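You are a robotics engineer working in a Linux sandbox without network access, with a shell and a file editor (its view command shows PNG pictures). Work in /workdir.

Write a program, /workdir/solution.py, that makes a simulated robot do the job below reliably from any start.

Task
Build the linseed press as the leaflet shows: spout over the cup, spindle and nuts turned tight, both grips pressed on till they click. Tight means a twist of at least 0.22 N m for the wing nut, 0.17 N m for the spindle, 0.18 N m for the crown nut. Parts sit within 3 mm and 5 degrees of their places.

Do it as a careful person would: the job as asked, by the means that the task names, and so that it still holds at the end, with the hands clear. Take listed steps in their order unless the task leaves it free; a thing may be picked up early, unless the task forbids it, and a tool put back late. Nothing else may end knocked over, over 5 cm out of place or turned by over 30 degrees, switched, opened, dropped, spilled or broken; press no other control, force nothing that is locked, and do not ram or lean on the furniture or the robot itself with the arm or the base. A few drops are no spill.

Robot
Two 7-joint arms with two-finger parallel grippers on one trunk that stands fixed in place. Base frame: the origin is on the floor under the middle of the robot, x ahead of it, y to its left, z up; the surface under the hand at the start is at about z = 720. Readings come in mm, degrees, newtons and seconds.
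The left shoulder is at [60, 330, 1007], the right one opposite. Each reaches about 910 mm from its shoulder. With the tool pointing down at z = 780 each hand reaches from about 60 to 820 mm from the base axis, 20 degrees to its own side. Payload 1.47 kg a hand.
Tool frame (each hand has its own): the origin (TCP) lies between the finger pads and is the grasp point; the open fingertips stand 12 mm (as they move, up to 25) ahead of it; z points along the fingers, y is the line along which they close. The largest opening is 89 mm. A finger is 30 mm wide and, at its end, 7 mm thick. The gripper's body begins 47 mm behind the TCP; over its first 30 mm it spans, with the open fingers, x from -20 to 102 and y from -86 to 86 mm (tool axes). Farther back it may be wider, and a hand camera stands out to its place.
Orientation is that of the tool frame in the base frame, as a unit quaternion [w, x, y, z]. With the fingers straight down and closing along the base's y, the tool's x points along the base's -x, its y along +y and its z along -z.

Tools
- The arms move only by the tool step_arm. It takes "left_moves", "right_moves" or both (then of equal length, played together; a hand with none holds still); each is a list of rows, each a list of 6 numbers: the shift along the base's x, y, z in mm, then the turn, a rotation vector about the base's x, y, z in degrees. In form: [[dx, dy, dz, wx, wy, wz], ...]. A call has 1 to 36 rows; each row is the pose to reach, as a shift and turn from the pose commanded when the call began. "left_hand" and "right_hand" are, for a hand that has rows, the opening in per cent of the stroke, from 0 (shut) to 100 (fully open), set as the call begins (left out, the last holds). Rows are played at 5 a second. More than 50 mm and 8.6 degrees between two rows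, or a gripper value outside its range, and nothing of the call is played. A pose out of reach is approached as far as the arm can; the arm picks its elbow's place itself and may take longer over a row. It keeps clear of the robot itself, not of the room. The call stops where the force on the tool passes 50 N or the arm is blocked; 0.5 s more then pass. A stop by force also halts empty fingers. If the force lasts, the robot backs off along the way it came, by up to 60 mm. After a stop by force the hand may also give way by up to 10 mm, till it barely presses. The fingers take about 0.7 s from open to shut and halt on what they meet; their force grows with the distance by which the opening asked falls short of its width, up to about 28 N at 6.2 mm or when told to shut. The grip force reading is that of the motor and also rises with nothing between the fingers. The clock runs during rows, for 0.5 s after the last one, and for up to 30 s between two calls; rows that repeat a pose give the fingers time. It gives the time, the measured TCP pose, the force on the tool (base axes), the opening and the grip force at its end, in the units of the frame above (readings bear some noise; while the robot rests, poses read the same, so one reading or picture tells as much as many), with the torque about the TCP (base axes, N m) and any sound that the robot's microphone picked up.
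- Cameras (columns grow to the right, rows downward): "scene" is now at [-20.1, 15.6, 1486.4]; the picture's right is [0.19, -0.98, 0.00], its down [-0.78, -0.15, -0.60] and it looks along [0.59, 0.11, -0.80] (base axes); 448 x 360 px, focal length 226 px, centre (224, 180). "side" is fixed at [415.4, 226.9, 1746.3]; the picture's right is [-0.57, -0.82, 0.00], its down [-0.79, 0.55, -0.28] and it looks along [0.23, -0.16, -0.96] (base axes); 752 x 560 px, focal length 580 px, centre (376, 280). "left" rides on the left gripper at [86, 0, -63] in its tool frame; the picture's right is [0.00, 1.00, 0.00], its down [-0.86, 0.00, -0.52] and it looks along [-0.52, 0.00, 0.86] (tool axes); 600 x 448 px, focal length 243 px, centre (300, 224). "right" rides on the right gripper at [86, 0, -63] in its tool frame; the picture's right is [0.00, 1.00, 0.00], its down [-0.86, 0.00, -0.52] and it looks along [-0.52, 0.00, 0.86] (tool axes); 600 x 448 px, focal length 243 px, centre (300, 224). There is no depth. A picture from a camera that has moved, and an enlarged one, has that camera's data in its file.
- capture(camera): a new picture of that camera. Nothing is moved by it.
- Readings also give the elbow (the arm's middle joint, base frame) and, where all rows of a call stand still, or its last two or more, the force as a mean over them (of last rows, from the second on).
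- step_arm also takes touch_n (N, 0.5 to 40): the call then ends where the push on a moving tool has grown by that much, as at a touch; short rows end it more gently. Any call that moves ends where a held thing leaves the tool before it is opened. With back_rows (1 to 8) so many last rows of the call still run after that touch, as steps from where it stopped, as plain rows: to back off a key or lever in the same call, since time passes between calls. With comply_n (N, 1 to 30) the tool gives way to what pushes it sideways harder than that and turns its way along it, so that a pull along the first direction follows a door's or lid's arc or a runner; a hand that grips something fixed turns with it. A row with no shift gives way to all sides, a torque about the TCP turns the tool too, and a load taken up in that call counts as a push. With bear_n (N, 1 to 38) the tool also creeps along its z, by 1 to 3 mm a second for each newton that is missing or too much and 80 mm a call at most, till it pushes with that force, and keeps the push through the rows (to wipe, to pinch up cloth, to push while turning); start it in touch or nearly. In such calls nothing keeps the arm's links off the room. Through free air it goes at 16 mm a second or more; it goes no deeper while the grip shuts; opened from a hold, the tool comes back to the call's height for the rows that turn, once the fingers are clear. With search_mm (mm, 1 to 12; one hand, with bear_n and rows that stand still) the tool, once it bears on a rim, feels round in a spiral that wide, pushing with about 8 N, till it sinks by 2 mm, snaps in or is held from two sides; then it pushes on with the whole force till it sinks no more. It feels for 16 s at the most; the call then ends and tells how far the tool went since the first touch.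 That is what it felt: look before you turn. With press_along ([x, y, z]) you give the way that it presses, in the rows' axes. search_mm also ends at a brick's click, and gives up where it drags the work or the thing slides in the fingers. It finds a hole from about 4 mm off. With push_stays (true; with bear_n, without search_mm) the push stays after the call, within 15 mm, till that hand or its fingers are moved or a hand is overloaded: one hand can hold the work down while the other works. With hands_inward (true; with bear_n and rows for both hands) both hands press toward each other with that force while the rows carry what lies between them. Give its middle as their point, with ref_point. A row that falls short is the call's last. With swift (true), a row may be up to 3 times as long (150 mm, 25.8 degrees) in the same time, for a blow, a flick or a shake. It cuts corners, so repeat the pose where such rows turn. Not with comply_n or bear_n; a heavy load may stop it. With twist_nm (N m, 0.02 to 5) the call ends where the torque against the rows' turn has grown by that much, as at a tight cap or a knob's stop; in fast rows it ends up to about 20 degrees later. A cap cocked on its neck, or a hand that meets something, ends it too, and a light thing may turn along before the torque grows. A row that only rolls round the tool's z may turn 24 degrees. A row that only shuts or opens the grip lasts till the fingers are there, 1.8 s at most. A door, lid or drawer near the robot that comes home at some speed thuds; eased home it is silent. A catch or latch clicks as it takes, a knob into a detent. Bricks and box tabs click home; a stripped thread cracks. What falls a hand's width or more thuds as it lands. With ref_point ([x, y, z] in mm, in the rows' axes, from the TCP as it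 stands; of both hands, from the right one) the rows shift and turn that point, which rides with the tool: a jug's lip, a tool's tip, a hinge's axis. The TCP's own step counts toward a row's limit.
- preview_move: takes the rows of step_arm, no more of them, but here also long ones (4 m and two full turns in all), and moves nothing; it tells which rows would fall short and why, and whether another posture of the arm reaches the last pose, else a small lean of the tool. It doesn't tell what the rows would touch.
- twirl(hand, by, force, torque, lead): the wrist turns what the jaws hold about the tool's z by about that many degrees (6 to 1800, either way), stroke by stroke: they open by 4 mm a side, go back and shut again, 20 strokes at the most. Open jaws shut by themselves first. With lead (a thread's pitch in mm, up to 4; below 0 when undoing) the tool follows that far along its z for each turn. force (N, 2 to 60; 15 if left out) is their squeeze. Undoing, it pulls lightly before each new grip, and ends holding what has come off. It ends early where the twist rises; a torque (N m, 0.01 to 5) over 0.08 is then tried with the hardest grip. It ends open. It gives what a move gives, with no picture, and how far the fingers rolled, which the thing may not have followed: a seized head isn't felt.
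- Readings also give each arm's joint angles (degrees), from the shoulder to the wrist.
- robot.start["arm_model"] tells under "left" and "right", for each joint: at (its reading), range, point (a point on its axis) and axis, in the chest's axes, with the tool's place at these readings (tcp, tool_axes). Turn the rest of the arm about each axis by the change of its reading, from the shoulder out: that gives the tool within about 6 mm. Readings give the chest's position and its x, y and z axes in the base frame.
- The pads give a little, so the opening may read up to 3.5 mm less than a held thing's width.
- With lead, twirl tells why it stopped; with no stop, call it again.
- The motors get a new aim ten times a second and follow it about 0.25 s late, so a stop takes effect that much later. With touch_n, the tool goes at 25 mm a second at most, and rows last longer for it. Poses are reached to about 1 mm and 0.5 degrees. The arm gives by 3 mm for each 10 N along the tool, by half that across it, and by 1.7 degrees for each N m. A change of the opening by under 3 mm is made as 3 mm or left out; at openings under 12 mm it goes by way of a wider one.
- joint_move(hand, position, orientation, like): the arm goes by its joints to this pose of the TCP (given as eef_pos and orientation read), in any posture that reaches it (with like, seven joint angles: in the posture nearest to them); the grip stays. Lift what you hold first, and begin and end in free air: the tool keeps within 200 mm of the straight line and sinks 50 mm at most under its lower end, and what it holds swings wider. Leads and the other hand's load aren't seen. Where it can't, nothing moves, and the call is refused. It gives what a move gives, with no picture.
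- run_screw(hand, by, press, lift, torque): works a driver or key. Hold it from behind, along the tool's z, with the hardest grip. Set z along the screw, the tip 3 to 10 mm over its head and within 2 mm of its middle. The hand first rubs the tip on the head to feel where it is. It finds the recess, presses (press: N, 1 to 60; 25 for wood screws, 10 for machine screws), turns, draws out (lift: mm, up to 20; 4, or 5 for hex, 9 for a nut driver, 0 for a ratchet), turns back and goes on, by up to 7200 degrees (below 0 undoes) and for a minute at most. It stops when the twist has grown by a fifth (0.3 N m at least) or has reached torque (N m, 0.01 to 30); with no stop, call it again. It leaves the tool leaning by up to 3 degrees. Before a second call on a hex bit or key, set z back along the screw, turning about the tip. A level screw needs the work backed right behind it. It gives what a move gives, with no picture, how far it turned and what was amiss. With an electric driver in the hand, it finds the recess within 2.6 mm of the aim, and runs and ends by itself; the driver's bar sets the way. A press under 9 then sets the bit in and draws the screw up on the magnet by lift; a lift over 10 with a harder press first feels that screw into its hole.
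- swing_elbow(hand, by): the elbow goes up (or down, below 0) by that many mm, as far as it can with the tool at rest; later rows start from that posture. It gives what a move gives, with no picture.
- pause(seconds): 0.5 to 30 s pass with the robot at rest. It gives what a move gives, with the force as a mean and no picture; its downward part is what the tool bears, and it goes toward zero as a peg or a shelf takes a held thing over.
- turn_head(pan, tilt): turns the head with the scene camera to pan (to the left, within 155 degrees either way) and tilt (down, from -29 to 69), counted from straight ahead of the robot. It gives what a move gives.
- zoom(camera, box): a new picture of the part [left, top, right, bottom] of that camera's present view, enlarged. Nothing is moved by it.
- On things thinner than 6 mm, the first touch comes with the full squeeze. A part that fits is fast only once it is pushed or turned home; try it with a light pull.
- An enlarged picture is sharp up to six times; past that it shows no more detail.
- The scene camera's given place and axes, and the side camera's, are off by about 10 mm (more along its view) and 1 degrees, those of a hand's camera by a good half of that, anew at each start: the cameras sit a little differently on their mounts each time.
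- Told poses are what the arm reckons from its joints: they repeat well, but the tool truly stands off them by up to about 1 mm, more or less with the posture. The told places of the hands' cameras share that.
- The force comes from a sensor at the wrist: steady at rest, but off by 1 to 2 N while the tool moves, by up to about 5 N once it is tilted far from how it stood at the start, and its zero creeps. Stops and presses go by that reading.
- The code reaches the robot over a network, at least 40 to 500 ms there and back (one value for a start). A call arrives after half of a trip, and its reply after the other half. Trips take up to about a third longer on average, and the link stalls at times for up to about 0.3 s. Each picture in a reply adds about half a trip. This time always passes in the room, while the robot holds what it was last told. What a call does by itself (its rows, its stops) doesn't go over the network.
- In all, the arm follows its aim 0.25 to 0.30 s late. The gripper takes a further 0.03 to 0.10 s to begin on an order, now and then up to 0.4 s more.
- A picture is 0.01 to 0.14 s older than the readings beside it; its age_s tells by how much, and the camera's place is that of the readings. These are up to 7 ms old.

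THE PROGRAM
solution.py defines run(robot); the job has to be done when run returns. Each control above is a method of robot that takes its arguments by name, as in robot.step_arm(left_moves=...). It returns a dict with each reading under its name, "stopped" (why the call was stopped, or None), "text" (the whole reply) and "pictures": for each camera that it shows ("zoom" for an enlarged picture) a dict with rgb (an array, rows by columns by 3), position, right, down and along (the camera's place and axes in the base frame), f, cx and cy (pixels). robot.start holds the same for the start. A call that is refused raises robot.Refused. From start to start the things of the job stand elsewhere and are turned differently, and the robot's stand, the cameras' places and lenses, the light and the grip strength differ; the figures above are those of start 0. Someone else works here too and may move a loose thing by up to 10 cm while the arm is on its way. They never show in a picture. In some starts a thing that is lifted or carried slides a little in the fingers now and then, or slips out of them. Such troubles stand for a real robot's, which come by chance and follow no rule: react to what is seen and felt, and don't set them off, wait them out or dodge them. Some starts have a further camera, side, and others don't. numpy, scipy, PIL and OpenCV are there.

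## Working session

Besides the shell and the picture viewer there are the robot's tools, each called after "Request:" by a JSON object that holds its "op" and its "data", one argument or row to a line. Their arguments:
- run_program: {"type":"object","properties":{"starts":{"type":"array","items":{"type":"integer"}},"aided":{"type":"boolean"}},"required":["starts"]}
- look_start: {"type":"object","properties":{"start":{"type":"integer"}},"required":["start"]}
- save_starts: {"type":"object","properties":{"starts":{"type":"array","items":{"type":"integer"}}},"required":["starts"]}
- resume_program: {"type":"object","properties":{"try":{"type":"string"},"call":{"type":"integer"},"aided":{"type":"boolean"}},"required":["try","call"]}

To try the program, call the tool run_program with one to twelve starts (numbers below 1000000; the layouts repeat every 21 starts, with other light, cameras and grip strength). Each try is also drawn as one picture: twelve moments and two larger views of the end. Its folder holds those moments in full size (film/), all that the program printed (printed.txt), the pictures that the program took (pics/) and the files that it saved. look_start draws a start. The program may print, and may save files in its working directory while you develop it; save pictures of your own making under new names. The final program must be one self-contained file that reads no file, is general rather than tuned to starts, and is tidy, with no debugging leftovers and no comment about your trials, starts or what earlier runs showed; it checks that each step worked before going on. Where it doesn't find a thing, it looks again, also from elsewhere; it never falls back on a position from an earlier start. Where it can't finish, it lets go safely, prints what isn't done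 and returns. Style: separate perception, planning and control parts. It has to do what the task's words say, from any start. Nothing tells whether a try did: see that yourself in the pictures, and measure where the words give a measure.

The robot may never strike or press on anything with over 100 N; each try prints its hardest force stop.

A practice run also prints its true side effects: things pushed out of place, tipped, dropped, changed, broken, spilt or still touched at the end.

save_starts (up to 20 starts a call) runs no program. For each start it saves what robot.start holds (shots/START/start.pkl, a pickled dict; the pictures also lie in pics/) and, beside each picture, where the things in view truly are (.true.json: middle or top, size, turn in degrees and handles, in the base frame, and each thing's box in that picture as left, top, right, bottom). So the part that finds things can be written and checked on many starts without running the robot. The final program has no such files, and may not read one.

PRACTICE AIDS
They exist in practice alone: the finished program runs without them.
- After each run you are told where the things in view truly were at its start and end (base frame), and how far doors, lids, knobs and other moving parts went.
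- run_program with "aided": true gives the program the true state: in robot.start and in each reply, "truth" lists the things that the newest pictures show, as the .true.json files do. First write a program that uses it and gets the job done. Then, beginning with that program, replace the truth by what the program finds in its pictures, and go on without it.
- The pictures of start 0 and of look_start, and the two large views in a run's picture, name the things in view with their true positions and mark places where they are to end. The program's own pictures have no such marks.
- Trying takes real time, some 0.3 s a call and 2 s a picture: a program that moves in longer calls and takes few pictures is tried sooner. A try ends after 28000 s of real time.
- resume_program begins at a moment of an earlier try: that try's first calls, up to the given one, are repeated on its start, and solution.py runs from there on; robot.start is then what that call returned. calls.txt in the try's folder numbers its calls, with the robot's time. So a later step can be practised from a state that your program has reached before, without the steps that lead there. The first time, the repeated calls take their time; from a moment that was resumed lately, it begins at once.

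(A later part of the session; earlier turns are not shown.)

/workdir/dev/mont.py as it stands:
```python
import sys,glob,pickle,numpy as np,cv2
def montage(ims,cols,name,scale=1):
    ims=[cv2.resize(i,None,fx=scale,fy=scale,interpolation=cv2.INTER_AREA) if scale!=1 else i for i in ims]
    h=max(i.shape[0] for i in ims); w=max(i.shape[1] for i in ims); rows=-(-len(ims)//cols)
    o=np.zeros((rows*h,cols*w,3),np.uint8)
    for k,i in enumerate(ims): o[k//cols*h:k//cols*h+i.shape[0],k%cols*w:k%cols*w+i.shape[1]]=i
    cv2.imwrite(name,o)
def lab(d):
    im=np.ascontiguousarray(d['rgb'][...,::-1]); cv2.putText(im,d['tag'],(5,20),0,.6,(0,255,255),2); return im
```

```bash
cd /workdir; cat src/d_*.py src/e_*.py
```

```text
# =============================================================================
# Perception: finding parts on the table
# =============================================================================

COLOURS = ("table", "edge", "steel", "green", "brass", "wood", "other", "glare", "unseen")
LIKENESS = {("steel", "glare"): 1, ("steel", "edge"): 0.7, ("brass", "glare"): 0.9, ("brass", "steel"): 0.25,
            ("brass", "wood"): 0.4, ("green", "steel"): 0.2, ("wood", "brass"): 0.4}
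PLAN_CELL = 2.0  # mm, the grain of the views from straight above in which parts are sought


def silhouette(view, shape, pose, grow=1.5):
    """The pixels that a shape covers, grown by some mm."""
    mask = np.zeros(view.size[::-1], np.uint8)
    points = apply(pose, shape.surface)
    points = points[view.shows(points, margin=0)]
    if len(points):
        columns, rows = np.round(view.project(points)).astype(int).T
        mask[rows, columns] = 1
        size = 2 * int(min(np.ceil(grow / view.pixel_size(points.mean(0))), 25)) + 1
        mask = cv2.dilate(mask, cv2.getStructuringElement(cv2.MORPH_ELLIPSE, (size, size)))
    return mask > 0


def stitched(tiles):
    """One picture from rows of equally enlarged pictures that adjoin, with their exposure evened out."""
    def gain(a, b):
        return np.median((a + 1.0) / (b + 1.0), axis=0)

    def joined(pieces, axis):
        for k in range(1, len(pieces)):
            pieces[k] = pieces[k] * gain(pieces[k - 1].take(-1, axis), pieces[k].take(0, axis)).astype(np.float32)
        return np.concatenate(pieces, axis)

    rgb = joined([joined([tile["rgb"].astype(np.float32) for tile in row], 1) for row in tiles], 0)
    return dict(tiles[0][0], rgb=np.clip(rgb, 0, 255).astype(np.uint8))


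def table_hue(red, blue):
    """The table's hue among these: it is the bluest thing that fills much of a picture."""
    blueness = blue - red
    table = np.abs(blueness - np.percentile(blueness, 82)) < 0.06
    for _ in range(3):
        hue = np.median(red[table]), np.median(blue[table])
        table |= np.hypot(red - hue[0], blue - hue[1]) < 0.06
    return hue


def colours(view):
    """Labels each pixel by its hue against that of the blue table, which shadows leave alone.

    A sharp edge in the table's hue is that of a shadow, or of steel that mirrors the table.
    """
    smooth = cv2.GaussianBlur(view.rgb.astype(np.float32), (0, 0), 1.3) + 4
    red, blue = np.log(smooth[..., 0] / smooth[..., 1]), np.log(smooth[..., 2] / smooth[..., 1])
    lit = smooth[..., 1] >= np.percentile(smooth[..., 1], 15)
    table = table_hue(red[lit][::7], blue[lit][::7])
    red, blue = red - table[0], blue - table[1]
    slope = np.hypot(*np.gradient(np.log(smooth.mean(2) + 20)))
    labels = np.select(
        [red > 0.85,
         (red + blue < -0.14) & (red < 0.11),
         (blue < -0.34) & (blue < -0.12 - 1.45 * red),
         red > 0.31,
         (red - blue > 0.13) & (smooth[..., 0] > 235),
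         red - blue > 0.13,
         slope > 0.025 + 3 * np.median(slope)],
        [COLOURS.index(name) for name in ("other", "green", "brass", "wood", "glare", "steel", "edge")], 0).astype(np.uint8)
    for shape, pose in view.blockers:
        labels[silhouette(view, shape, pose)] = COLOURS.index("unseen")
    return labels


def from_above(view, labels, z, low, high, cell=PLAN_CELL):
    """The labels as they would lie on a level plane, indexed by x and y from the low corner."""
    camera = np.array([[view.focal, 0, view.centre[0]], [0, view.focal, view.centre[1]], [0, 0, 1]]) @ view.camera[:3, :3].T
    mapping = camera @ np.column_stack([cell * Y, cell * X, np.array([low[0], low[1], z]) - view.eye])
    rows, columns = (np.subtract(high, low) / cell).astype(int)
    return cv2.warpPerspective(labels, mapping, (columns, rows), flags=cv2.WARP_INVERSE_MAP | cv2.INTER_NEAREST,
                               borderValue=COLOURS.index("unseen"))


@functools.cache
def stencil(kind, rest, angle):
    """A part seen from above: weights that add up to 1 on it, the same round it, and its mean height."""
    points = apply(kind.resting(0, 0, angle, rest), kind.shape.surface)
    half = int(np.abs(points[:, :2]).max() / PLAN_CELL) + 7
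    tops = np.zeros((2 * half + 1, 2 * half + 1), np.float32)
    np.maximum.at(tops, tuple(np.round(points[:, :2] / PLAN_CELL).astype(int).T + half), points[:, 2])
    body = (tops > 0).astype(np.uint8)
    away = cv2.distanceTransform(1 - body, cv2.DIST_L2, 3) * PLAN_CELL
    around = (away > 3) & (away < 11)
    return *((mask / mask.sum()).astype(np.float32) for mask in (body, around)), float(points[:, 2].mean())


def proposals(view, labels, kind, rests, low, high):
    """Poses at which a patch of the part's colour, with bare table round it, has about its size and form."""
    found = []
    for rest in rests:
        angles = kind.headings(rest, 10 if np.ptp(kind.shape.corners, axis=0).max() > 70 else 20)
        plan = from_above(view, labels, stencil(kind, rest, angles[0])[2], low, high)
        own = np.array([LIKENESS.get((kind.colour, name), kind.colour == name) for name in COLOURS], np.float32)[plan]
        crowd = 0.5 * own + np.array([name not in ("table", "edge", "unseen") for name in COLOURS], np.float32)[plan]
        answers = np.array([cv2.filter2D(own, -1, body, borderType=cv2.BORDER_CONSTANT) - cv2.filter2D(crowd, -1, around)
                            for body, around, _ in (stencil(kind, rest, angle) for angle in angles)])
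        best = answers.max(0)
        for i, j in zip(*np.nonzero((best >= cv2.dilate(best, np.ones((13, 13)))) & (best > 0.18))):
            x, y = low[0] + PLAN_CELL * i, low[1] + PLAN_CELL * j
            likely = [k for k in np.argsort(-answers[:, i, j])[:6] if answers[k, i, j] > best[i, j] - 0.15]
            found.append((float(best[i, j]), [kind.resting(x, y, angles[k], rest) for k in likely]))
    return sorted(found, key=lambda entry: -entry[0])


def on_table_slack(kind, pose, height=1.5):
    """The ways in which a resting part can be off its guessed pose."""
    turning = kind.period or 10 < lean(pose) < 170
    return 4, 4, height, 0, 0, 8 * bool(turning)


class Thing:
    """A part or fixture: where it was last known to be, and where it last rested.

    A studied one has been seen closely from two sides. shifts counts how often a hand has laid it aside.
    """

    def __init__(self, kind, pose, score=1.0, studied=False):
        self.kind, self.score, self.studied, self.shifts = kind, score, studied, 0
        self.rest_at(pose)

    def rest_at(self, pose):
        """Notes a resting pose. One that is a trifle over or under the table is put right on it."""
        afloat = apply(pose, self.kind.shape.surface)[:, 2].min() - TABLE
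        self.pose = self.rested = moved(pose, -afloat * Z) if afloat < 4 else pose

    @property
    def middle(self):
        return apply(self.pose, self.kind.shape.middle)

    @property
    def points(self):
        return apply(self.pose, self.kind.shape.surface)

    @property
    def convincing(self):
        return self.score > (0.55 if self.kind.soft else 0.6 if self.kind.colour == "brass" else 0.68)

    def overlaps(self, other):
        """Whether the two would share much of their ground."""
        if norm((self.middle - other.middle)[:2]) > self.kind.shape.radius + other.kind.shape.radius:
            return False
        mine, theirs = (np.unique((thing.points[::3, :2] // 4) @ (4096, 1)) for thing in (self, other))
        return len(np.intersect1d(mine, theirs)) > 0.3 * min(len(mine), len(theirs))


def sight(view, labels, kinds, low, high, tumbled=False):
    """What could be parts of these kinds in one view, within the given corners of the table."""
    seen = np.array([view.on_level(corner, TABLE) for corner in itertools.product(*zip((0, 0), view.size))])
    if np.all((seen - view.eye) @ view.camera[:3, 2] > 0):
        low, high = np.maximum(low, seen.min(0)[:2]), np.minimum(high, seen.max(0)[:2])
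    if np.any(np.subtract(high, low) < 30):
        return []
    labels = labels.copy()
    things = []
    for kind in kinds:
        rests = kind.rests if tumbled else kind.rests[:kind.usual]
        certain, tries = [], (2 + kind.count) * (1 + tumbled)
        for match, poses in proposals(view, labels, kind, rests, low, high):
            if not tries or len(certain) == kind.count:
                break
            if any(Thing(kind, poses[0]).overlaps(other) for other in certain):
                continue
            tries -= 1
            piece = view.around(np.vstack([apply(pose, kind.shape.corners) for pose in poses]), 30)
            fit = locate(piece, kind.shape, poses, 15, on_table_slack(kind, poses[0]), keep=2)
            whole = view.shows(apply(fit.pose, kind.shape.surface[::50])).mean()
            middle, level = apply(fit.pose, kind.shape.middle), apply(frame(poses[0][:3, 3], fit.pose), kind.shape.middle)[2]
            pose = moved(fit.pose, view.on_level(view.project(middle), level) - middle)
            things.append(Thing(kind, pose, float((fit.score + 0.5 * match) / 1.5 * min(1, 0.4 + 0.7 * whole))))
            if things[-1].score > 0.7:
                labels[silhouette(view, kind.shape, fit.pose, 2.5)] = COLOURS.index("unseen")
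                certain.append(things[-1])
    return things


def choose(candidates, wanted, taken=()):
    """The likeliest candidates that leave each other room, as many of each kind as are wanted.

    A candidate counts for more where several views agree on it.
    """
    def support(thing):
        scores = sorted((other.score for other in candidates if other.kind is thing.kind
                         and norm(other.middle - thing.middle) < 5 and other is not thing), reverse=True)
        return thing.score + 0.15 * min(sum(scores[:1]), thing.score)

    chosen = []
    for thing in sorted(candidates, key=support, reverse=True):
        if (thing.score > 0.4 and sum(other.kind is thing.kind for other in chosen) < wanted.get(thing.kind, 0)
                and not any(thing.overlaps(other) for other in (*taken, *chosen))):
            chosen.append(thing)
    return chosen


def colour_share(view, kind, pose):
    """Whether enough of what a part would cover has its colour, from 0 to 1."""
    if kind.colour == "steel":
        return 1.0
    points = apply(pose, kind.shape.surface[::25])
    points = points[view.shows(points) & ~view.hidden(points)]
    if not len(points):
        return 0.0
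    red, green, blue = view.sample(view.project(points), view.rgb)[:, :3].astype(float).T + 4
    own = green > 0.98 * blue if kind.colour == "green" else red > 0.98 * blue
    return min(1.0, 2 * own.mean())


def strays(view, kind, things):
    """Patches of a part's colour that none of the things accounts for: how unlike the part each is, and where."""
    bare = copy.copy(view)
    bare.blockers = view.blockers[:1]
    own = np.array([LIKENESS.get((kind.colour, name), kind.colour == name) > 0.8 for name in COLOURS])[colours(bare)]
    covered = np.zeros(own.shape, bool)
    for thing in things:
        mask = silhouette(view, thing.kind.shape, thing.pose, 3)
        covered |= mask
        if thing.kind.colour == kind.colour or (thing.kind.colour, kind.colour) == ("brass", "steel"):
            own &= ~mask
        elif thing.kind is BASE and kind.colour == "steel":
            own &= ~silhouette(view, Shape(*BASE.shape.solids[1:3]), thing.pose, 3)
    size = int(2.5 / view.pixel_size(view.on_level(view.size / 2, TABLE))) | 1
    disc = cv2.getStructuringElement(cv2.MORPH_ELLIPSE, (size, size))
    own = cv2.morphologyEx(cv2.morphologyEx(own.astype(np.uint8), cv2.MORPH_CLOSE, disc), cv2.MORPH_OPEN, disc)
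    count, patches, facts, centres = cv2.connectedComponentsWithStats(own)
    usual = np.count_nonzero(stencil(kind, kind.rests[0], 0)[0]) * PLAN_CELL ** 2
    found = []
    for k in range(1, count):
        ratio = facts[k, cv2.CC_STAT_AREA] * view.pixel_size(view.on_level(centres[k], TABLE)) ** 2 / usual
        if 0.15 < ratio < 5:
            ray = np.array([view.on_level(centres[k], z) for z in np.arange(TABLE, TABLE + 260, 3)])
            found.append((abs(np.log(ratio)) + 0.6 * covered[patches == k].mean(), ray[np.argmin(view.hidden(ray))]))
    return found


def identify(views, kind, spot, guesses=()):
    """How a part lies on the surface at a spot, from close views of several sides.

    The guesses and the rests that it has on a flat top are tried first, then all ways of leaning.
    """
    levels = {0.0, max(round(spot[2] - TABLE), 0)} if spot[2] < TABLE + 25 else {spot[2] - TABLE}
    slack = (5, 5, 5, 7, 7, 7 * bool(kind.period))

    def best(attitudes, step, keep):
        rough = []
        for (rest, spin), level in itertools.product(attitudes, levels):
            poses = [moved(kind.resting(*spot[:2], angle, rest, spin), level * Z) for angle in kind.headings(rest, step)]
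            rough += sweep(views[0], kind.shape, poses, 20 + 0.3 * kind.shape.radius, keep=2)
        rough.sort(key=lambda fit: -fit.score * fit.points ** 0.2)
        return [refine_in_all(views, kind.shape, fit.pose, slack) for fit in rough[:keep]]

    def evidence(fit):
        return fit.evidence * min(colour_share(view, kind, fit.pose) for view in views)

    fits = [refine_in_all(views, kind.shape, pose, np.multiply(slack, 0.4)) for pose in guesses]
    fits += best([(rest, 0) for rest in kind.rests], 6 if kind.shape.radius > 45 else 12, 16)
    if max(fits, key=evidence, default=Fit(None)).score < 0.7:
        leans = range(12, 91 if kind.two_ended else 180, 13)
        fits += best(itertools.product(leans, range(0, kind.period or 1, 30)), 15, 12)
    fit = max(fits, key=evidence, default=Fit(None))
    return fit if fit.sure and evidence(fit) > 0.6 * fit.evidence else None


def sight_in_hand(view, kind, tool, in_hand):
    """Fits a held part, which can have slid and turned between the pads. The pose is in the base frame."""
    slack, pads = (2, 0.3, 2, 0.4, 3, 2 * bool(kind.period)), apply(tool, 16 * Z)
    fit = refine([view], kind.shape, tool @ in_hand, slack, tool)
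    if fit.score > 0.7:
        return fit

    def turned(angles):
        return [turned_about(tool @ in_hand, pads, angle * tool[:3, 1]) for angle in angles]

    guesses = [moved(pose, depth * tool[:3, 2]) for pose in turned((0, -6, 6, -13, 13, -22, 22)) for depth in (0, 6)]
    nearby = [(refine([view], kind.shape, pose, slack, tool), 0.04) for pose in turned((-4, 4))]
    farther = [(refine([view], kind.shape, rough.pose, (5, 0.3, 5, 0.4, 6, slack[5]), tool), 0.09)
               for rough in sweep(view, kind.shape, guesses, 12, view.camera[:3, :2].T, keep=5)]
    between_pads = [(other, doubt) for other, doubt in nearby + farther if abs((inverse(tool) @ other.pose - in_hand)[1, 3]) < 2]
    return max([(fit, 0), *between_pads], key=lambda entry: entry[0].score - entry[1])[0]


# =============================================================================
# Perception: the hand cameras, and the map of what stands on the table
# =============================================================================

MAP_LOW, MAP_HIGH = np.array([120.0, -840.0]), np.array([1200.0, 840.0])
FINE, COARSE = 1.5, 6.0  # mm, the cells of the height maps
FRONT_EDGE = 246.0  # nearer the robot than this there is at most the table's rim
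TALLEST = 330.0  # mm over the table, taken for what no picture shows the top of


class Eye:
    """The camera on one hand."""

    def __init__(self, robot, arm):
        self.robot, self.arm = robot, arm
        self.mount = CAMERA_MOUNT
        self.lens = View(robot.start["pictures"][arm.side], CAMERA_MOUNT)

    def enlarged(self, box):
        return self.robot.zoom(camera=self.arm.side, box=[int(v) for v in box])["pictures"]["zoom"]

    def box_round(self, points):
        """The box in the whole picture that shows these points of the tool frame best."""
        pixels = np.clip(self.lens.project(points, self.mount), 0, self.lens.size)
        size = self.lens.size * np.clip((np.ptp(pixels, axis=0) / self.lens.size).max(), 1 / 6, 1)
        low = np.clip((pixels.min(0) + pixels.max(0) - size) / 2, 0, self.lens.size - size)
        return [*low, *(low + size)]

    def share_in_view(self, points):
        self.lens.camera = self.arm.pose @ self.mount
        return self.lens.shows(points).mean()

    def view(self, picture, blockers):
        tool = self.arm.pose
        return View(picture, tool @ self.mount, [(finger_shape(self.arm.width), tool), *blockers])

    def whole(self, blockers=()):
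        return self.view(self.robot.capture(camera=self.arm.side)["pictures"][self.arm.side], blockers)

    def wide(self, blockers=()):
        """A sharp view of the part of the picture that lies ahead of the fingers."""
        tiles = [[self.enlarged((u, v, u + 200, v + 149)) for u in (100, 300)] for v in (10, 159)]
        return self.view(stitched(tiles), blockers)

    def close_up(self, points, margin, blockers=()):
        """An enlarged view of some points and of all within the margin round them."""
        local = apply(inverse(self.arm.pose), points)
        around = np.vstack([local + margin * way for axis in self.mount[:3, :2].T for way in (axis, -axis)])
        return self.view(self.enlarged(self.box_round(around)), blockers)

    def calibrate(self):
        """Finds how the camera sits on the hand from pictures of the fingers. Tells how well they fit."""
        slack = (4, 4, 4, 1, 1, 1)
        self.mount = CAMERA_MOUNT
        self.arm.open_to(11)
        shots = [(View(self.enlarged((170, 215, 430, 409)), CAMERA_MOUNT), finger_shape(self.arm.width))]
        depths = [frame(depth * CAMERA_MOUNT[:3, 2]) for depth in range(-9, 10, 3)]
        rough = locate(*shots[0], depths, 18, slack, CAMERA_MOUNT, keep=4).pose
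        self.mount = inverse(rough) @ CAMERA_MOUNT
        for width, sides in ((11, (0,)), (49, (-1, 1)), (STROKE, (-1, 1))):
            self.arm.open_to(width)
            for side in sides:
                ends = itertools.product((-22, 22), side * width / 2 + np.array([-22, 22]), fingertip(width) + np.array([-34, 8]))
                shots.append((View(self.enlarged(self.box_round(list(ends))), CAMERA_MOUNT), finger_shape(self.arm.width)))

        def hand(values):
            return moved(turned_about(rough, np.zeros(3), values[3:]), values[:3])

        values, score, _ = adjust(lambda values: [(view, CAMERA_MOUNT, shape, hand(values)) for view, shape in shots],
                                  slack, (10, 7, 5, 3, 2, 1.5, 1))
        self.mount = inverse(hand(values)) @ CAMERA_MOUNT
        return score


def unknown_heights(views, things):
    """A coarse height map of whatever hides the table in all views and is none of the things."""
    free = []
    for view in views:
        labels = colours(view)
        count, patches, facts, _ = cv2.connectedComponentsWithStats((labels <= COLOURS.index("edge")).astype(np.uint8))
        seen = (patches > 0) & (facts[patches, cv2.CC_STAT_AREA] > 0.004 * labels.size)
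        free.append(seen.astype(np.uint8))
        for thing in things:
            pixels = cv2.findNonZero(silhouette(view, thing.kind.shape, thing.pose, 4).astype(np.uint8))
            if pixels is not None:
                cv2.fillConvexPoly(free[-1], cv2.convexHull(pixels), 1)

    def carved(height):
        return np.any([from_above(view, seen, TABLE + height, MAP_LOW + COARSE / 2, MAP_HIGH + COARSE / 2, COARSE) == 1
                       for view, seen in zip(views, free)], axis=0)

    solid = cv2.morphologyEx((~carved(0)).astype(np.uint8), cv2.MORPH_OPEN, np.ones((2, 2))) > 0
    solid[:int((FRONT_EDGE - MAP_LOW[0]) / COARSE)] = False
    heights = np.full(solid.shape, TABLE, np.float32)
    for height in np.arange(10, TALLEST + 1, 10):
        heights[solid] = TABLE + height
        solid &= ~carved(height)
    return heights


class Terrain:
    """How high things stand over each spot of the table."""

    def __init__(self, unknown, clouds):
        ratio = round(COARSE / FINE)
        self.fine = np.repeat(np.repeat(unknown, ratio, 0), ratio, 1)
        for points in clouds:
            np.maximum.at(self.fine, self.cells(points, FINE), points[:, 2].astype(np.float32))
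        self.coarse = self.fine.reshape(len(unknown), ratio, -1, ratio).max(axis=(1, 3))
        self.padded = {}

    @staticmethod
    def cells(points, cell):
        last = np.round((MAP_HIGH - MAP_LOW) / cell).astype(int) - 1
        return tuple(np.clip(((points[..., k] - MAP_LOW[k]) / cell).astype(int), 0, last[k]) for k in (0, 1))

    def room(self, points, margin):
        """How far each point could sink before a ball of that radius round it meets something."""
        cell, heights = (FINE, self.fine) if margin < 9 else (COARSE, self.coarse)
        if margin not in self.padded:
            discs = [(2 * round(margin * across / cell) + 1, margin * up) for across, up in ((1, 0.5), (0.8, 0.85), (0.45, 1))]
            self.padded[margin] = np.max([cv2.dilate(heights, cv2.getStructuringElement(cv2.MORPH_ELLIPSE, (size, size))) + up
                                          for size, up in discs], axis=0)
        return points[..., 2] - self.padded[margin][self.cells(points, cell)]

    def clear(self, poses, points, margin):
        """For each pose, whether all these points of its frame keep the margin."""
        poses = np.asarray(poses, np.float32)
        answers = [self.room(points @ some[:, :3, :3].transpose(0, 2, 1) + some[:, None, :3, 3], margin).min(1) > 0
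                   for some in np.split(poses, range(400, len(poses), 400))]
        return np.concatenate(answers)
```

```bash
cd /workdir; cat src/l_*.py; cat dev/hooks.py dev/run.py dev/ck.py dev/pics.py dev/cands.py
```

```text
# =============================================================================
# Control: fitting a part to the press
# =============================================================================

FIRMEST_PUSH = 45.0  # N


class Fitter:
    """Puts parts in, screws or presses them home, and checks that they sit."""

    def __init__(self, hands):
        self.hands, self.scene = hands, hands.scene
        self.presses = collections.Counter()

    def read_turn(self, step):
        """Finds how the guide of this step stands turned."""
        carrier, shape = step.carrier(self.scene), step.turned
        views = self.hands.two_views(apply(carrier.pose, shape.middle), shape.radius + 8, carrier)
        rough = [fit for view in views
                 for fit in sweep(view, shape, [carrier.pose @ turn(z=angle) for angle in range(0, 180, 4)], 2.5, keep=4)]
        fit = max((refine_in_all(views, shape, fit.pose, (1, 1, 1, 0, 0, 5)) for fit in rough), key=lambda fit: fit.score)
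        carrier.rest_at(frame(carrier.pose[:3, 3], fit.pose))

    def line_up(self, step):
        """Looks at the held part and its guide. Gives the pose that the part is to have."""
        hands, scene, load = self.hands, self.scene, self.hands.load
        hands.look_in_hand()
        length, angle = distance(load.in_hand, inverse(load.grasp.pose))
        if length > 5 or angle > 8:
            raise Trouble(f"the {step.kind.name} has slid in the fingers")
        guide = step.guide_pose(scene)
        view = hands.arm.eye.close_up(apply(guide, step.guide.surface[::20]), 5,
                                      scene.blockers(step.carrier(scene)) + [load.blocker])
        turning = {BASE.shape: 1.5, RODS: 0.6, BAR.shape: 1.5}.get(step.guide, 0)
        fit = follow(view, step.guide, guide, 5, (1.5, 1.5, 0.4, 0, 0, turning))
        if fit.sure and step.guide is BASE.shape:
            scene.move_base(fit.pose)
        if fit.sure:
            return fit.pose @ step.seat
        if fit.points > 60 and fit.score < 0.45 and not load.tries:
            hands.find_press()
            raise Trouble(f"the place for the {step.kind.name} is not clearly seen")
        return guide @ step.seat

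    def lower(self, step, seat):
        """Lowers the held part into its seat, feeling for the way in. Tells whether it has got there."""
        hands, arm, load = self.hands, self.hands.arm, self.hands.load
        goal = load.tool_for(seat, step.period)
        floor = step.short if step.drops else -4

        def left():
            return load.pose[2, 3] - seat[2, 3] - step.short

        def sink_to(level, stride):
            stopped = arm.move(shift(z=level) @ goal, stride, touch_n=4)
            hands.watch(None)
            return stopped

        hands.watch(arm.move(shift(z=step.entry + 5) @ goal, 5, settle=2))
        stopped = sink_to(max(step.entry - 8, floor), 1.5)
        if not stopped and step.entry - 8 > step.short + 12:
            stopped = sink_to(step.short + 6, 5)
        if not stopped and step.entry - 8 > floor:
            stopped = sink_to(floor, 1.5)
        before = np.inf
        while stopped and 2.5 < left() < before - 20:
            before = left()
            arm.play(np.zeros((2, 6)), bear_n=6 if step.kind.soft else 8, search_mm=3, press_along=[0, 0, -1])
            hands.watch(None)
        most = np.clip(step.entry - step.short - 1.2, 3, 5)
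        if not -6 < left() < most:
            hands.look_in_hand()
        return -6 < left() < most

    def inward(self, pose, most):
        """The level way from a pose towards the middle of the base, cut to a length."""
        way = (self.scene.base.pose - pose)[:3, 3] * (1, 1, 0)
        return way * min(1, most / max(norm(way), 0.1))

    def centre(self):
        """Eases the held part off its seat and nudges the cage with it towards the middle of the base."""
        arm, way = self.hands.arm, self.inward(self.hands.load.pose, 2)
        arm.rise(0.3 + 0.3 * max(arm.force[2] + 1.5, 0))
        arm.move(moved(arm.aim, way), 0.5, settle=1, touch_n=4)

    def insert(self, step):
        """Brings the load onto its guide. A part with a thread stays in the fingers if they can turn it so."""
        hands, scene, arm, load = self.hands, self.scene, self.hands.arm, self.hands.load
        hover, before = shift(z=step.entry + HOVER) @ load.target, scene.base.pose
        hands.carry_over(hover)
        if not scene.look_at_press(arm.eye, [load.blocker]):
            hands.find_press()
            raise Trouble("the base has moved")
        hands.watch(arm.move(scene.base.pose @ inverse(before) @ hover @ inverse(load.in_hand), 25, settle=2))
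        seat = self.line_up(step)
        if step.kind is PUCK:
            seat = moved(seat, self.inward(seat, 0.7))
        clicks, there = hands.link.clicks, self.lower(step, seat)
        clicked = step.snaps and hands.link.clicks > clicks
        if not (clicked or there):
            raise Trouble(f"the {step.kind.name} does not go into its place")
        if step.kind in (RING, PISTON) and not step.drops:
            self.centre()
            seat = frame(load.pose[:3, 3], seat)
        thing, held = load.thing, load.grasp.pose
        level = step.seat_pose(scene)[2, 3] + (0 if step.drops or clicked else step.short)
        thing.rest_at(frame((*seat[:2, 3], level), turn(z=yaw(load.pose if step.thread else seat))))
        if step.thread and lean(held) > 176 and norm(held[:2, 3]) < 1.5 and load.grasp.width == step.kind.holds[0].width:
            hands.load = None
        else:
            hands.let_go(40)
        scene.built.append(thing)
        return clicked or not (step.thread or step.snaps)

    def reach_for(self, thing, poses, opening, costs=0.0):
        """Brings the fingers, so far open, over a part of the press and looks. Gives the best of the tool poses."""
        hands, scene, top = self.hands, self.scene, thing.kind.shape.high[2] * Z
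        costs = {side: costs + 2 * (arm is not hands.arm) for side, arm in hands.arms.items()}
        found = best_reach(poses, costs, opening, scene.terrain(thing), hands.chains, ((0, 0, 35),))
        if not found:
            raise Trouble(f"no hand can get over the {thing.kind.name}")
        arm, goal = hands.use(found[0]), poses[found[1]]
        hands.travel(arm, shift(z=35) @ goal, (opening,))
        view = arm.eye.close_up(thing.points[::20], 10, scene.blockers(thing))
        fit = follow(view, thing.kind.shape, thing.pose, 6, (2, 2, 1.5, 1.5, 1.5, 5 * bool(thing.kind.period)))
        return moved(goal, apply(fit.pose, top) - apply(thing.pose, top)) if fit.sure else goal

    def new_grip(self, thread, centre):
        """Opens the fingers, turns them back round the part, and shuts them upright with the TCP at centre."""
        hands, arm = self.hands, self.hands.arm
        arm.open_to(thread.opening)
        hands.watch(arm.roll(-thread.stroke if thread.stroke == 180 else arm.roll_left - thread.stroke))
        arm.aim = arm.pose
        hands.watch(arm.move(frame(centre, rotation(swing(arm.aim[:3, 2], -Z)) @ arm.aim[:3, :3]), settle=1))
        arm.open_to(0)

    def tighten(self, thread):
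        """Turns on in small steps while the twist rises. Tells the twist that two readings bore out."""
        arm, twists = self.hands.arm, [0.0]
        while len(twists) < 22 and min(twists[-2:]) < thread.aim and (len(twists) < 8 or max(twists) > 0.14):
            self.hands.watch(arm.roll(3))
            twists.append(arm.twist)
        return sorted(twists)[-2]

    def screw(self, step):
        """Turns the part down its thread, stroke by stroke, until it is tight."""
        hands, thing, thread, hold = self.hands, self.scene.built[-1], step.thread, step.kind.holds[0]
        if not -4.5 < hands.arm.width - hold.width < 2:
            poses = fingertips_at(apply(thing.pose, (hold.span[0] + 1.5) * Z), hold.width, yaw(thing.pose) + np.array(hold.turns))
            goal = self.reach_for(thing, poses, thread.opening)
            hands.arm.move(goal, 5, settle=1, touch_n=5)
            hands.arm.open_to(0)
        arm, travel = hands.arm, thing.pose[2, 3] - step.seat_pose(self.scene)[2, 3]
        top, turned, twist = arm.pose[2, 3], 0.0, 0.0
        while twist < 1.25 * thread.enough and turned * thread.pitch < 360 * (travel + 4):
            if not -4.5 < arm.width - hold.width < 6:
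                raise Trouble(f"the {step.kind.name} is not properly between the fingers")
            stroke, before = max(arm.roll_left, 10), arm.roll_left
            sink = np.clip(arm.aim[2, 3] - top + travel, 0, thread.pitch * stroke / 360)
            stopped = arm.roll(stroke, stride=14, twist_nm=0.2, **(dict(sink=sink) if turned else dict(bear_n=3)))
            turned += max(before - arm.roll_left, 20)
            centre = np.append(arm.pose[:2, 3], top - min(turned * thread.pitch / 360, travel))
            if stopped and arm.roll_left < 70:
                self.new_grip(thread, centre)
            if stopped:
                twist = max(twist, self.tighten(thread))
            if twist < 1.25 * thread.enough and arm.roll_left < 110:
                self.new_grip(thread, centre)
        if twist < 1.1 * thread.enough:
            raise Trouble(f"the {step.kind.name} does not come tight")
        thing.rest_at(frame(step.seat_pose(self.scene)[:3, 3], turn(z=yaw(arm.pose))))
        arm.open_to(thread.opening + 10)
        arm.rise(40, settle=1)

    def press(self, step):
        """Presses the part down its pin with the shut fingertips until it clicks."""
        hands, thing = self.hands, self.scene.built[-1]
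        leans, angles = (0, 15, -15, 30), range(0, 360, 30)
        poses = fingertips_at(apply(thing.pose, thing.kind.shape.high[2] * Z), 0, angles, leans)
        goal = self.reach_for(thing, poses, 0, 0.2 * np.abs(np.repeat(leans, len(angles))))
        arm, clicks = hands.arm, hands.link.clicks
        hands.watch(arm.move(shift(z=8) @ goal, 10))
        unloaded = arm.force
        arm.move(shift(z=-8) @ goal, 1.5, touch_n=4)
        while hands.link.clicks == clicks and arm.pose[2, 3] > goal[2, 3] - 9:
            push = arm.force - unloaded
            if push[2] > FIRMEST_PUSH or arm.move(moved(arm.aim, (*0.4 * push[:2], -2.5)), settle=1):
                break
        arm.move(shift(z=35) @ goal, 10)
        arm.open_to(50)
        self.presses[step] += 1
        if hands.link.clicks == clicks and self.presses[step] < 3:
            raise Trouble(f"the {step.kind.name} has not clicked")
        if hands.link.clicks == clicks:
            print(f"No click was heard from a {step.kind.name}.")
        thing.rest_at(step.seat_pose(self.scene))

    def check(self, step):
        """Makes sure that the part sits in its place, with a look from the hand and more looks if need be."""
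        hands, scene, thing, kind = self.hands, self.scene, self.scene.built[-1], step.kind
        view = hands.arm.eye.close_up(thing.points[::20], 10, scene.blockers(thing))
        turns = range(-30, 31, 10) if step.thread and kind.period else (0,)
        fit = follow(view, kind.shape, thing.pose, 5, (2, 2, 2, 1.5, 1.5, 4 * bool(kind.period)), turns)
        height = step.height_of(fit.pose, scene)
        if fit.sure and height is not None and abs(height - 1.5) < 4:
            return
        guesses = [thing.pose, fit.pose, shift(z=step.short or 4) @ thing.pose]
        seen = hands.examine(kind, thing.pose[:3, 3], guesses, subject=thing)
        height = seen and step.height_of(seen.pose, scene)
        if not ((fit.score > 0.35 and not seen) or (height is not None and abs(height - 1.5) < 4)):
            raise Trouble(f"the {kind.name} does not sit in its place")


# ---------------- development hooks (not part of the final program) ----------------
import pickle, time, os, json, traceback, sys
np.set_printoptions(precision=2, suppress=True, linewidth=220)
_log = open("log.txt", "w", buffering=1)
CALLS = [0]
def LOG(*a):
    print(f"[{CALLS[0]}]", *a, file=_log)
class Spy:
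    def __init__(s, robot, start=None):
        s._r = robot; s.start = start or robot.start; s.Refused = robot.Refused; s.truth = None; s.side = 'left'
    def __getattr__(s, name):
        f = getattr(s._r, name)
        def g(**k):
            CALLS[0] += 1
            try: r = f(**k)
            except s.Refused as e:
                CALLS[0] -= 1; LOG(name, 'REFUSED', e); raise
            if r.get('truth'):
                s.truth = r['truth']
                if CALLS[0] < 47: TRUTH.update({(t['name'], tuple(np.round(t['centre']))): t for t in s.truth})
            if 't' in r and name not in ('zoom', 'capture'):
                h = k.get('hand') or ('left' if 'left_moves' in k else 'right' if 'right_moves' in k else s.side); s.side = h
                kk = {a: b for a, b in k.items() if not a.endswith('_moves') and a not in ('orientation', 'like', 'hand')}
                rows = k.get(h + '_moves')
                extra = [l for l in r['text'].split('\n') if not re.match(r'(t:|left_|right_|chest|head pan|truth|stopped|(left|right) joints allow)', l)]
                LOG(f"{r['t']:.1f}", name, h[0], f"{len(rows)}x{np.array(rows[-1])}" if rows else '', {a: (np.round(b, 1).tolist() if not isinstance(b, (str, bool)) else b) for a, b in kk.items()} or '',
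                    '->', r[h + '_eef_pos'], 'F', r[h + '_contact_force'], *(('M', r[h + '_moment']) if norm(r[h + '_moment']) > .15 else ()), 'w', r[h + '_gripper_width'], *(('gf', r[h + '_gripper_force']) if h + '_hand' in k else ()),
                    np.round(r[h + '_joint angles']).astype(int).tolist() if name == 'joint_move' or r['stopped'] else '', 'STOP ' + r['stopped'].replace('the commanded pose is now the measured one', '').replace('the force on the tool changed by as much as was asked', 'touch').replace('stopped ', '') if r['stopped'] else '', ' | '.join(extra)[:400])
            return r
        return g
def DRAW(view, items, label='', gamma=.7):
    im = np.ascontiguousarray((255 * (view.rgb[..., ::-1] / 255.) ** gamma).astype(np.uint8))
    for shape, pose in items:
        o = Outline(view, shape, pose)
        if not len(o): continue
        for p, s in zip(o.pixels, o.agreement()):
            cv2.circle(im, tuple(np.round(p * 8).astype(int)), 7, (0, 255, 0) if s > .5 else (0, 0, 255), -1, cv2.LINE_AA, 3)
    cv2.putText(im, f"{CALLS[0]} {label}", (5, 18), 0, .55, (0, 255, 255), 2)
    os.makedirs('dbg', exist_ok=True)
    cv2.imwrite(f"dbg/{CALLS[0]:04d}_{label.split(':')[0].replace(' ', '_')}.jpg", im, [cv2.IMWRITE_JPEG_QUALITY, 88])
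KIND = {k.name: k for k in KINDS}
def dump_scene(sc):
    return dict(base=sc.base.pose if sc.base else None, built=[(t.kind.name, t.pose) for t in sc.built], loose=[(t.kind.name, t.pose, t.score) for t in sc.loose], unknown=sc.unknown, lost2=[(t.kind.name, t.pose, t.rested) for t in sc.lost])
def load_scene(d):
    sc = Scene(); sc.base = Thing(BASE, d['base']); sc.built = [Thing(KIND[n], p) for n, p in d['built']]
    sc.loose = [Thing(KIND[n], p, s) for n, p, s in d['loose']]; sc.unknown = d['unknown']
    for n, p, r in d.get('lost2', []):
        t = Thing(KIND[n], r); sc.lost.append(t)
        if not np.allclose(p, r): t.pose = p
    return sc
def judge(truth):
    by = collections.defaultdict(list)
    for t in truth or []: by[t['name']].append(t)
    if not by['press base']: return 'no truth'
    b = by['press base'][0]; P = frame((*b['centre'][:2], 720), turn(z=b['yaw'])) @ shift(0, 25); back = inverse(P)
    out = []
    for name, ts in by.items():
        for t in sorted(ts, key=lambda t: t['centre'][2]):
            p = apply(back, t['centre'])
            if name == 'press base' or norm(p[:2]) > 120: continue
            LOG('TRUTH', name, p.round(1), t.get('foot_top_z'), 'yaw', round(wrap(t['yaw'] - b['yaw'])), 'tilt', t.get('tilt'))
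            if name in ('drain plate', 'cage ring', 'linseed puck', 'press piston'): out.append(f'{norm(p[:2]):.1f}')
            if (t.get('tilt') or 0) > 2 and t['tilt'] < 178: out.append(f'TILT {name} {t["tilt"]}')
    return ' '.join(out)
_score_in = Scene.score_in
def _si(self, views, thing):
    r = _score_in(self, views, thing)
    if sys._getframe(2).f_code.co_name == 'look_over' or sys._getframe(1).f_code.co_name == 'look_over': LOG('FINAL', thing.kind.name, r and round(r, 2))
    return r
Scene.score_in = _si

def pack(v):
    d = {k: x for k, x in v.__dict__.items() if k in ('camera', 'focal', 'centre')}
    d['png'] = cv2.imencode('.jpg', v.rgb[..., ::-1], [cv2.IMWRITE_JPEG_QUALITY, 98, cv2.IMWRITE_JPEG_SAMPLING_FACTOR, cv2.IMWRITE_JPEG_SAMPLING_FACTOR_444])[1]; d['tool'] = v.blockers[0][1]
    return d
def unpack(d):
    rgb = np.ascontiguousarray(cv2.imdecode(d['png'], 1)[..., ::-1])
    return View(dict(rgb=rgb, f=d['focal'], cx=d['centre'][0] + .5, cy=d['centre'][1] + .5), d['camera'], [(finger_shape(STROKE), d['tool'])])
_ts = Scene.take_stock
def _ts2(self, views, *a, **k):
    if CALLS[0]: pickle.dump(dict(views=[pack(v) for v in views], scene=dump_scene(self), truth=TRUTH), open(f'stock_{CALLS[0]}.pkl', 'wb'))
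    return _ts(self, views, *a, **k)
Scene.take_stock = _ts2
_uh = unknown_heights
def unknown_heights(views, things):
    if CALLS[0]: pickle.dump([pack(v) for v in views], open(f'whole_{CALLS[0]}.pkl', 'wb'))
    return _uh(views, things)
TRUTH = {}

def _wrap_fit(name):
    f = globals()[name]
    def g(views, shape, pose, *a, **k):
        DEPTH[0] += 1
        try: fit = f(views, shape, pose, *a, **k)
        finally: DEPTH[0] -= 1
        caller = sys._getframe(1).f_code.co_name
        if not DEPTH[0] and caller not in ('sight', 'score_in', 'calibrate'):
            vs = views if isinstance(views, list) else [views]
            sh = shape.shape if isinstance(shape, Kind) else shape
            nm = next((k_.name for k_ in KINDS if k_.shape is sh), 'guide')
            if name == 'identify':
                LOG('  FIT identify', nm, 'spot', pose, *((f'{fit.score:.2f} n={fit.points}', 'mid', apply(fit.pose, sh.middle), 'lean %.0f' % lean(fit.pose)) if fit else ('NONE',)))
                for i, v in enumerate(vs): DRAW(v, [(sh, fit.pose)] if fit else [], f'identify{i} {nm}: {fit and round(fit.score, 2)}')
                return fit
            p0 = pose @ a[0] if name == 'sight_in_hand' else (pose[0] if isinstance(pose, list) else pose)
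            d = apply(fit.pose, sh.middle) - apply(p0, sh.middle); w = rotation_vector(fit.pose @ inverse(p0))
            LOG('  FIT', caller, nm, f'{fit.score:.2f} n={fit.points}', 'at', fit.pose[:3, 3].round(1), 'd', d.round(1), 'w', w.round(1), *(('yaw %.1f' % yaw(fit.pose),) if name == 'refine_in_all' else ()))
            if name != 'refine_in_all': DRAW(vs[0], [(sh, fit.pose)], f'{caller} {nm}: {fit.score:.2f}')
        return fit
    globals()[name] = g
DEPTH = [0]
for _n in ('refine', 'locate', 'sight_in_hand', 'follow', 'identify', 'refine_in_all'): _wrap_fit(_n)
_plan = plan_transfer
def plan_transfer(kind, *a, **k):
    t = time.process_time(); p = _plan(kind, *a, **k)
    LOG('PLAN', kind.name, f'{time.process_time()-t:.1f}s', p and (p.side, round(float(p.cost), 1), 'lean', round(180 - lean(p.source @ p.grasp.pose)), round(180 - lean(p.target @ p.grasp.pose)), 'tcp', p.grasp.pose[:3, 3].round().tolist(), 'w', p.grasp.width, 'from', p.source[:3, 3].round().tolist(), 'to', p.target[:3, 3].round().tolist(), round(lean(p.target)), float(p.pick_opening), float(p.release_opening)))
    return p
def _log_result(cls, name, fmt):
    f = getattr(cls, name)
    def g(self, *a, **k):
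        r = f(self, *a, **k); LOG('  ' + name.upper(), fmt(self, r, *a)); return r
    setattr(cls, name, g)
_log_result(Fitter, 'lower', lambda s, r, step, seat: f'{r} {s.hands.load.pose[2, 3] - seat[2, 3]:.1f} (short {step.short})')
_log_result(Fitter, 'tighten', lambda s, r, t: f'{r:.2f}')
_log_result(Scene, 'hints', lambda s, r, *a: [p.round().tolist() for p in r[:5]])
_log_result(Scene, 'take_stock', lambda s, r, *a: {k.name: n for k, n in s.missing().items()})
_log_result(Eye, 'calibrate', lambda s, r: f'{r:.2f}')
_T = Trouble.__init__
TROUBLES = []
def _ti(self, *a):
    LOG('TROUBLE', *a); 'found no way' in str(a[0]) or TROUBLES.append(f'{CALLS[0]}:' + ' '.join(str(a[0]).replace('the ', '').split()[:4])); _T(self, *a)
Trouble.__init__ = _ti
_do = Job.do
class Enough(BaseException): pass
def checkpoint(job):
    h = job.hands; l = h.load
    pickle.dump(dict(scene=dump_scene(job.scene), mounts={s: a_.eye.mount for s, a_ in h.arms.items()}, aims={s: a_.aim for s, a_ in h.arms.items()}, start=ORIG[0], calls=CALLS[0], done=job.done, arm=h.arm.side,
                     load=l and (l.thing.kind.name, l.thing.rested, l.in_hand, l.grasp.pose, l.grasp.width, l.target, l.opening, l.tries)), open(f'ck_{CALLS[0]}.pkl', 'wb'))
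def _do2(self, step, *a, **k):
    JOB[0] = self; checkpoint(self)
    LOG('=========== STEP', self.done, step.kind.name, 'cpu %.0f' % time.process_time(), 'wall %.0f' % (time.time() - T0))
    if self.done >= CFG.get('until', 99): raise Enough()
    return _do(self, step, *a, **k)
Job.do = _do2
_back = Hands.back_off
def _back2(self):
    if JOB[0]: checkpoint(JOB[0])
    if len(TROUBLES) > CFG.get('troubles', 12): raise Enough()
    return _back(self)
Hands.back_off = _back2
CFG = json.load(open('/workdir/dev/cfg.json')); ORIG = [None]; JOB = [None]; T0 = time.time()
def run(robot):
    ck = pickle.load(open('/workdir/runs/' + CFG['resume'], 'rb')) if CFG.get('resume') else None
    ORIG[0] = ck['start'] if ck else dict(robot.start)
    spy = Spy(robot, ORIG[0]); job = JOB[0] = Job(spy); h = job.hands
    try:
        if ck:
            CALLS[0] = ck['calls']; job.scene.__dict__.update(load_scene(ck['scene']).__dict__)
            job.done = ck.get('done', len(job.scene.built)); h.arm = h.arms[ck.get('arm', 'right')]
            for s, a in h.arms.items(): a.eye.mount = ck['mounts'][s]
            CALLS[0] += 1; h.link.readings = robot.pause(seconds=0.5)
            for s, a in h.arms.items(): a.aim = ck['aims'][s] if 'aims' in ck else a.pose
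            if ck.get('load'):
                n, p, ih, gp, gw, tg, op, tr = ck['load']
                h.load = Load(h.arm, Thing(KIND[n], p), Transfer(0, h.arm.side, Grasp(gp, gw), p, 0, tg, op), ih); h.load.tries = tr
            if CFG.get('back'): h.back_off()
        if CFG.get('script'): exec(open('/workdir/dev/' + CFG['script']).read(), dict(globals(), job=job, hands=h, scene=job.scene, robot=spy))
        else: job.run()
    except Enough: pass
    except Exception:
        LOG(traceback.format_exc()); print(traceback.format_exc()[-150:])
    checkpoint(job)
    if job.done == 20: print('off', judge(spy.truth))
    print('done', job.done, 'calls', CALLS[0], 'cpu %.0f' % time.process_time(), 'wall %.0f' % (time.time() - T0), TROUBLES)
import sys, os, pickle, types
os.chdir('/tmp')
import glob
src = ''.join(open(f).read() for f in sorted(glob.glob('/workdir/src/*.py')))
exec(compile(src + open('/workdir/dev/hooks.py').read(), 'all', 'exec'))
def ck(run, n):
    d = pickle.load(open(f'/workdir/runs/{run}/ck_{n}.pkl', 'rb'))
    return load_scene(d['scene']), {s: Chain(d['start'], s) for s in ('left', 'right')}, d
sys.path.insert(0,'/workdir/dev')
from mont import montage
def tmap(sc, centre=None, half=200, scale=2, marks=()):
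    h = sc.terrain().fine - TABLE
    im = cv2.applyColorMap((255*np.sqrt(np.clip(h/330,0,1))).astype(np.uint8), cv2.COLORMAP_TURBO)
    u = np.repeat(np.repeat(sc.unknown > TABLE, 4, 0), 4, 1); im[u] = im[u] * 0.6 + 90
    for p in marks:
        i, j = Terrain.cells(np.array(p), FINE); cv2.circle(im, (int(j), int(i)), 14, (255,255,255), 1)
    if centre is not None:
        i, j = Terrain.cells(np.array(centre), FINE); n = int(half/FINE); im = cv2.copyMakeBorder(im, n, n, n, n, cv2.BORDER_CONSTANT)[i:i+2*n, j:j+2*n]
    return cv2.resize(np.ascontiguousarray(im[::-1, ::-1]), None, fx=scale, fy=scale, interpolation=cv2.INTER_NEAREST if scale >= 1 else cv2.INTER_AREA)
exec(open('/workdir/dev/ck.py').read())
def survey_views(run, n=46):
    d = pickle.load(open(f'/workdir/runs/{run}/stock_{n}.pkl', 'rb'))
    w = f'/workdir/runs/{run}/whole_{n}.pkl'
    return [unpack(v) for v in d['views']], [unpack(v) for v in pickle.load(open(w, 'rb'))] if os.path.exists(w) else None, d
PAL = np.array([(120,60,0),(230,160,90),(200,200,200),(0,160,0),(0,220,255),(40,90,170),(255,0,255),(255,255,255),(0,0,0)], np.uint8)
def show(views, f='/tmp/m.png', w=370):
    rows = [np.hstack([cv2.resize(im, (w, int(w*.746)), interpolation=cv2.INTER_AREA) for im in ims]) for vs in views for ims in ([v.rgb[..., ::-1] for v in vs], [PAL[colours(v)] for v in vs])]
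    cv2.imwrite(f, np.vstack(rows))
exec(open('/workdir/dev/pics.py').read())
REF=pickle.load(open('/workdir/dev/refs.pkl','rb'))
for run in sys.argv[1].split(','):
    run='039_start'+run if '_' not in run else run
    sharp, whole, d = survey_views(run); ref=REF[int(run.split('start')[1])%21]; base=ref[0][1][:2,3]
    C=[t for v in sharp for t in sight(v,colours(v),KINDS,BENCH_LOW,BENCH_HIGH)]
    mids=[(k,apply(p,KIND[k].shape.middle)) for k,p in ref]
    out=[]
    for kind in KINDS[:-1]:
        tr=[max([t.score for t in C if t.kind is kind and norm((t.middle-m)[:2])<10],default=0) for k,m in mids if k==kind.name]
        fl=[t for t in C if t.kind is kind and all(norm((t.middle-m)[:2])>KIND[k].shape.radius for k,m in mids)]
        f=max(fl,key=lambda t:t.score,default=None)
        if min(tr)<.62 or (f and f.score>min(tr)-.12): out.append(f"{kind.name} {min(tr):.2f}" + (f" vs {f.score:.2f}@{norm(f.middle[:2]-base):.0f}" if f else ''))
    print(run[4:],'; '.join(out),flush=True)
```

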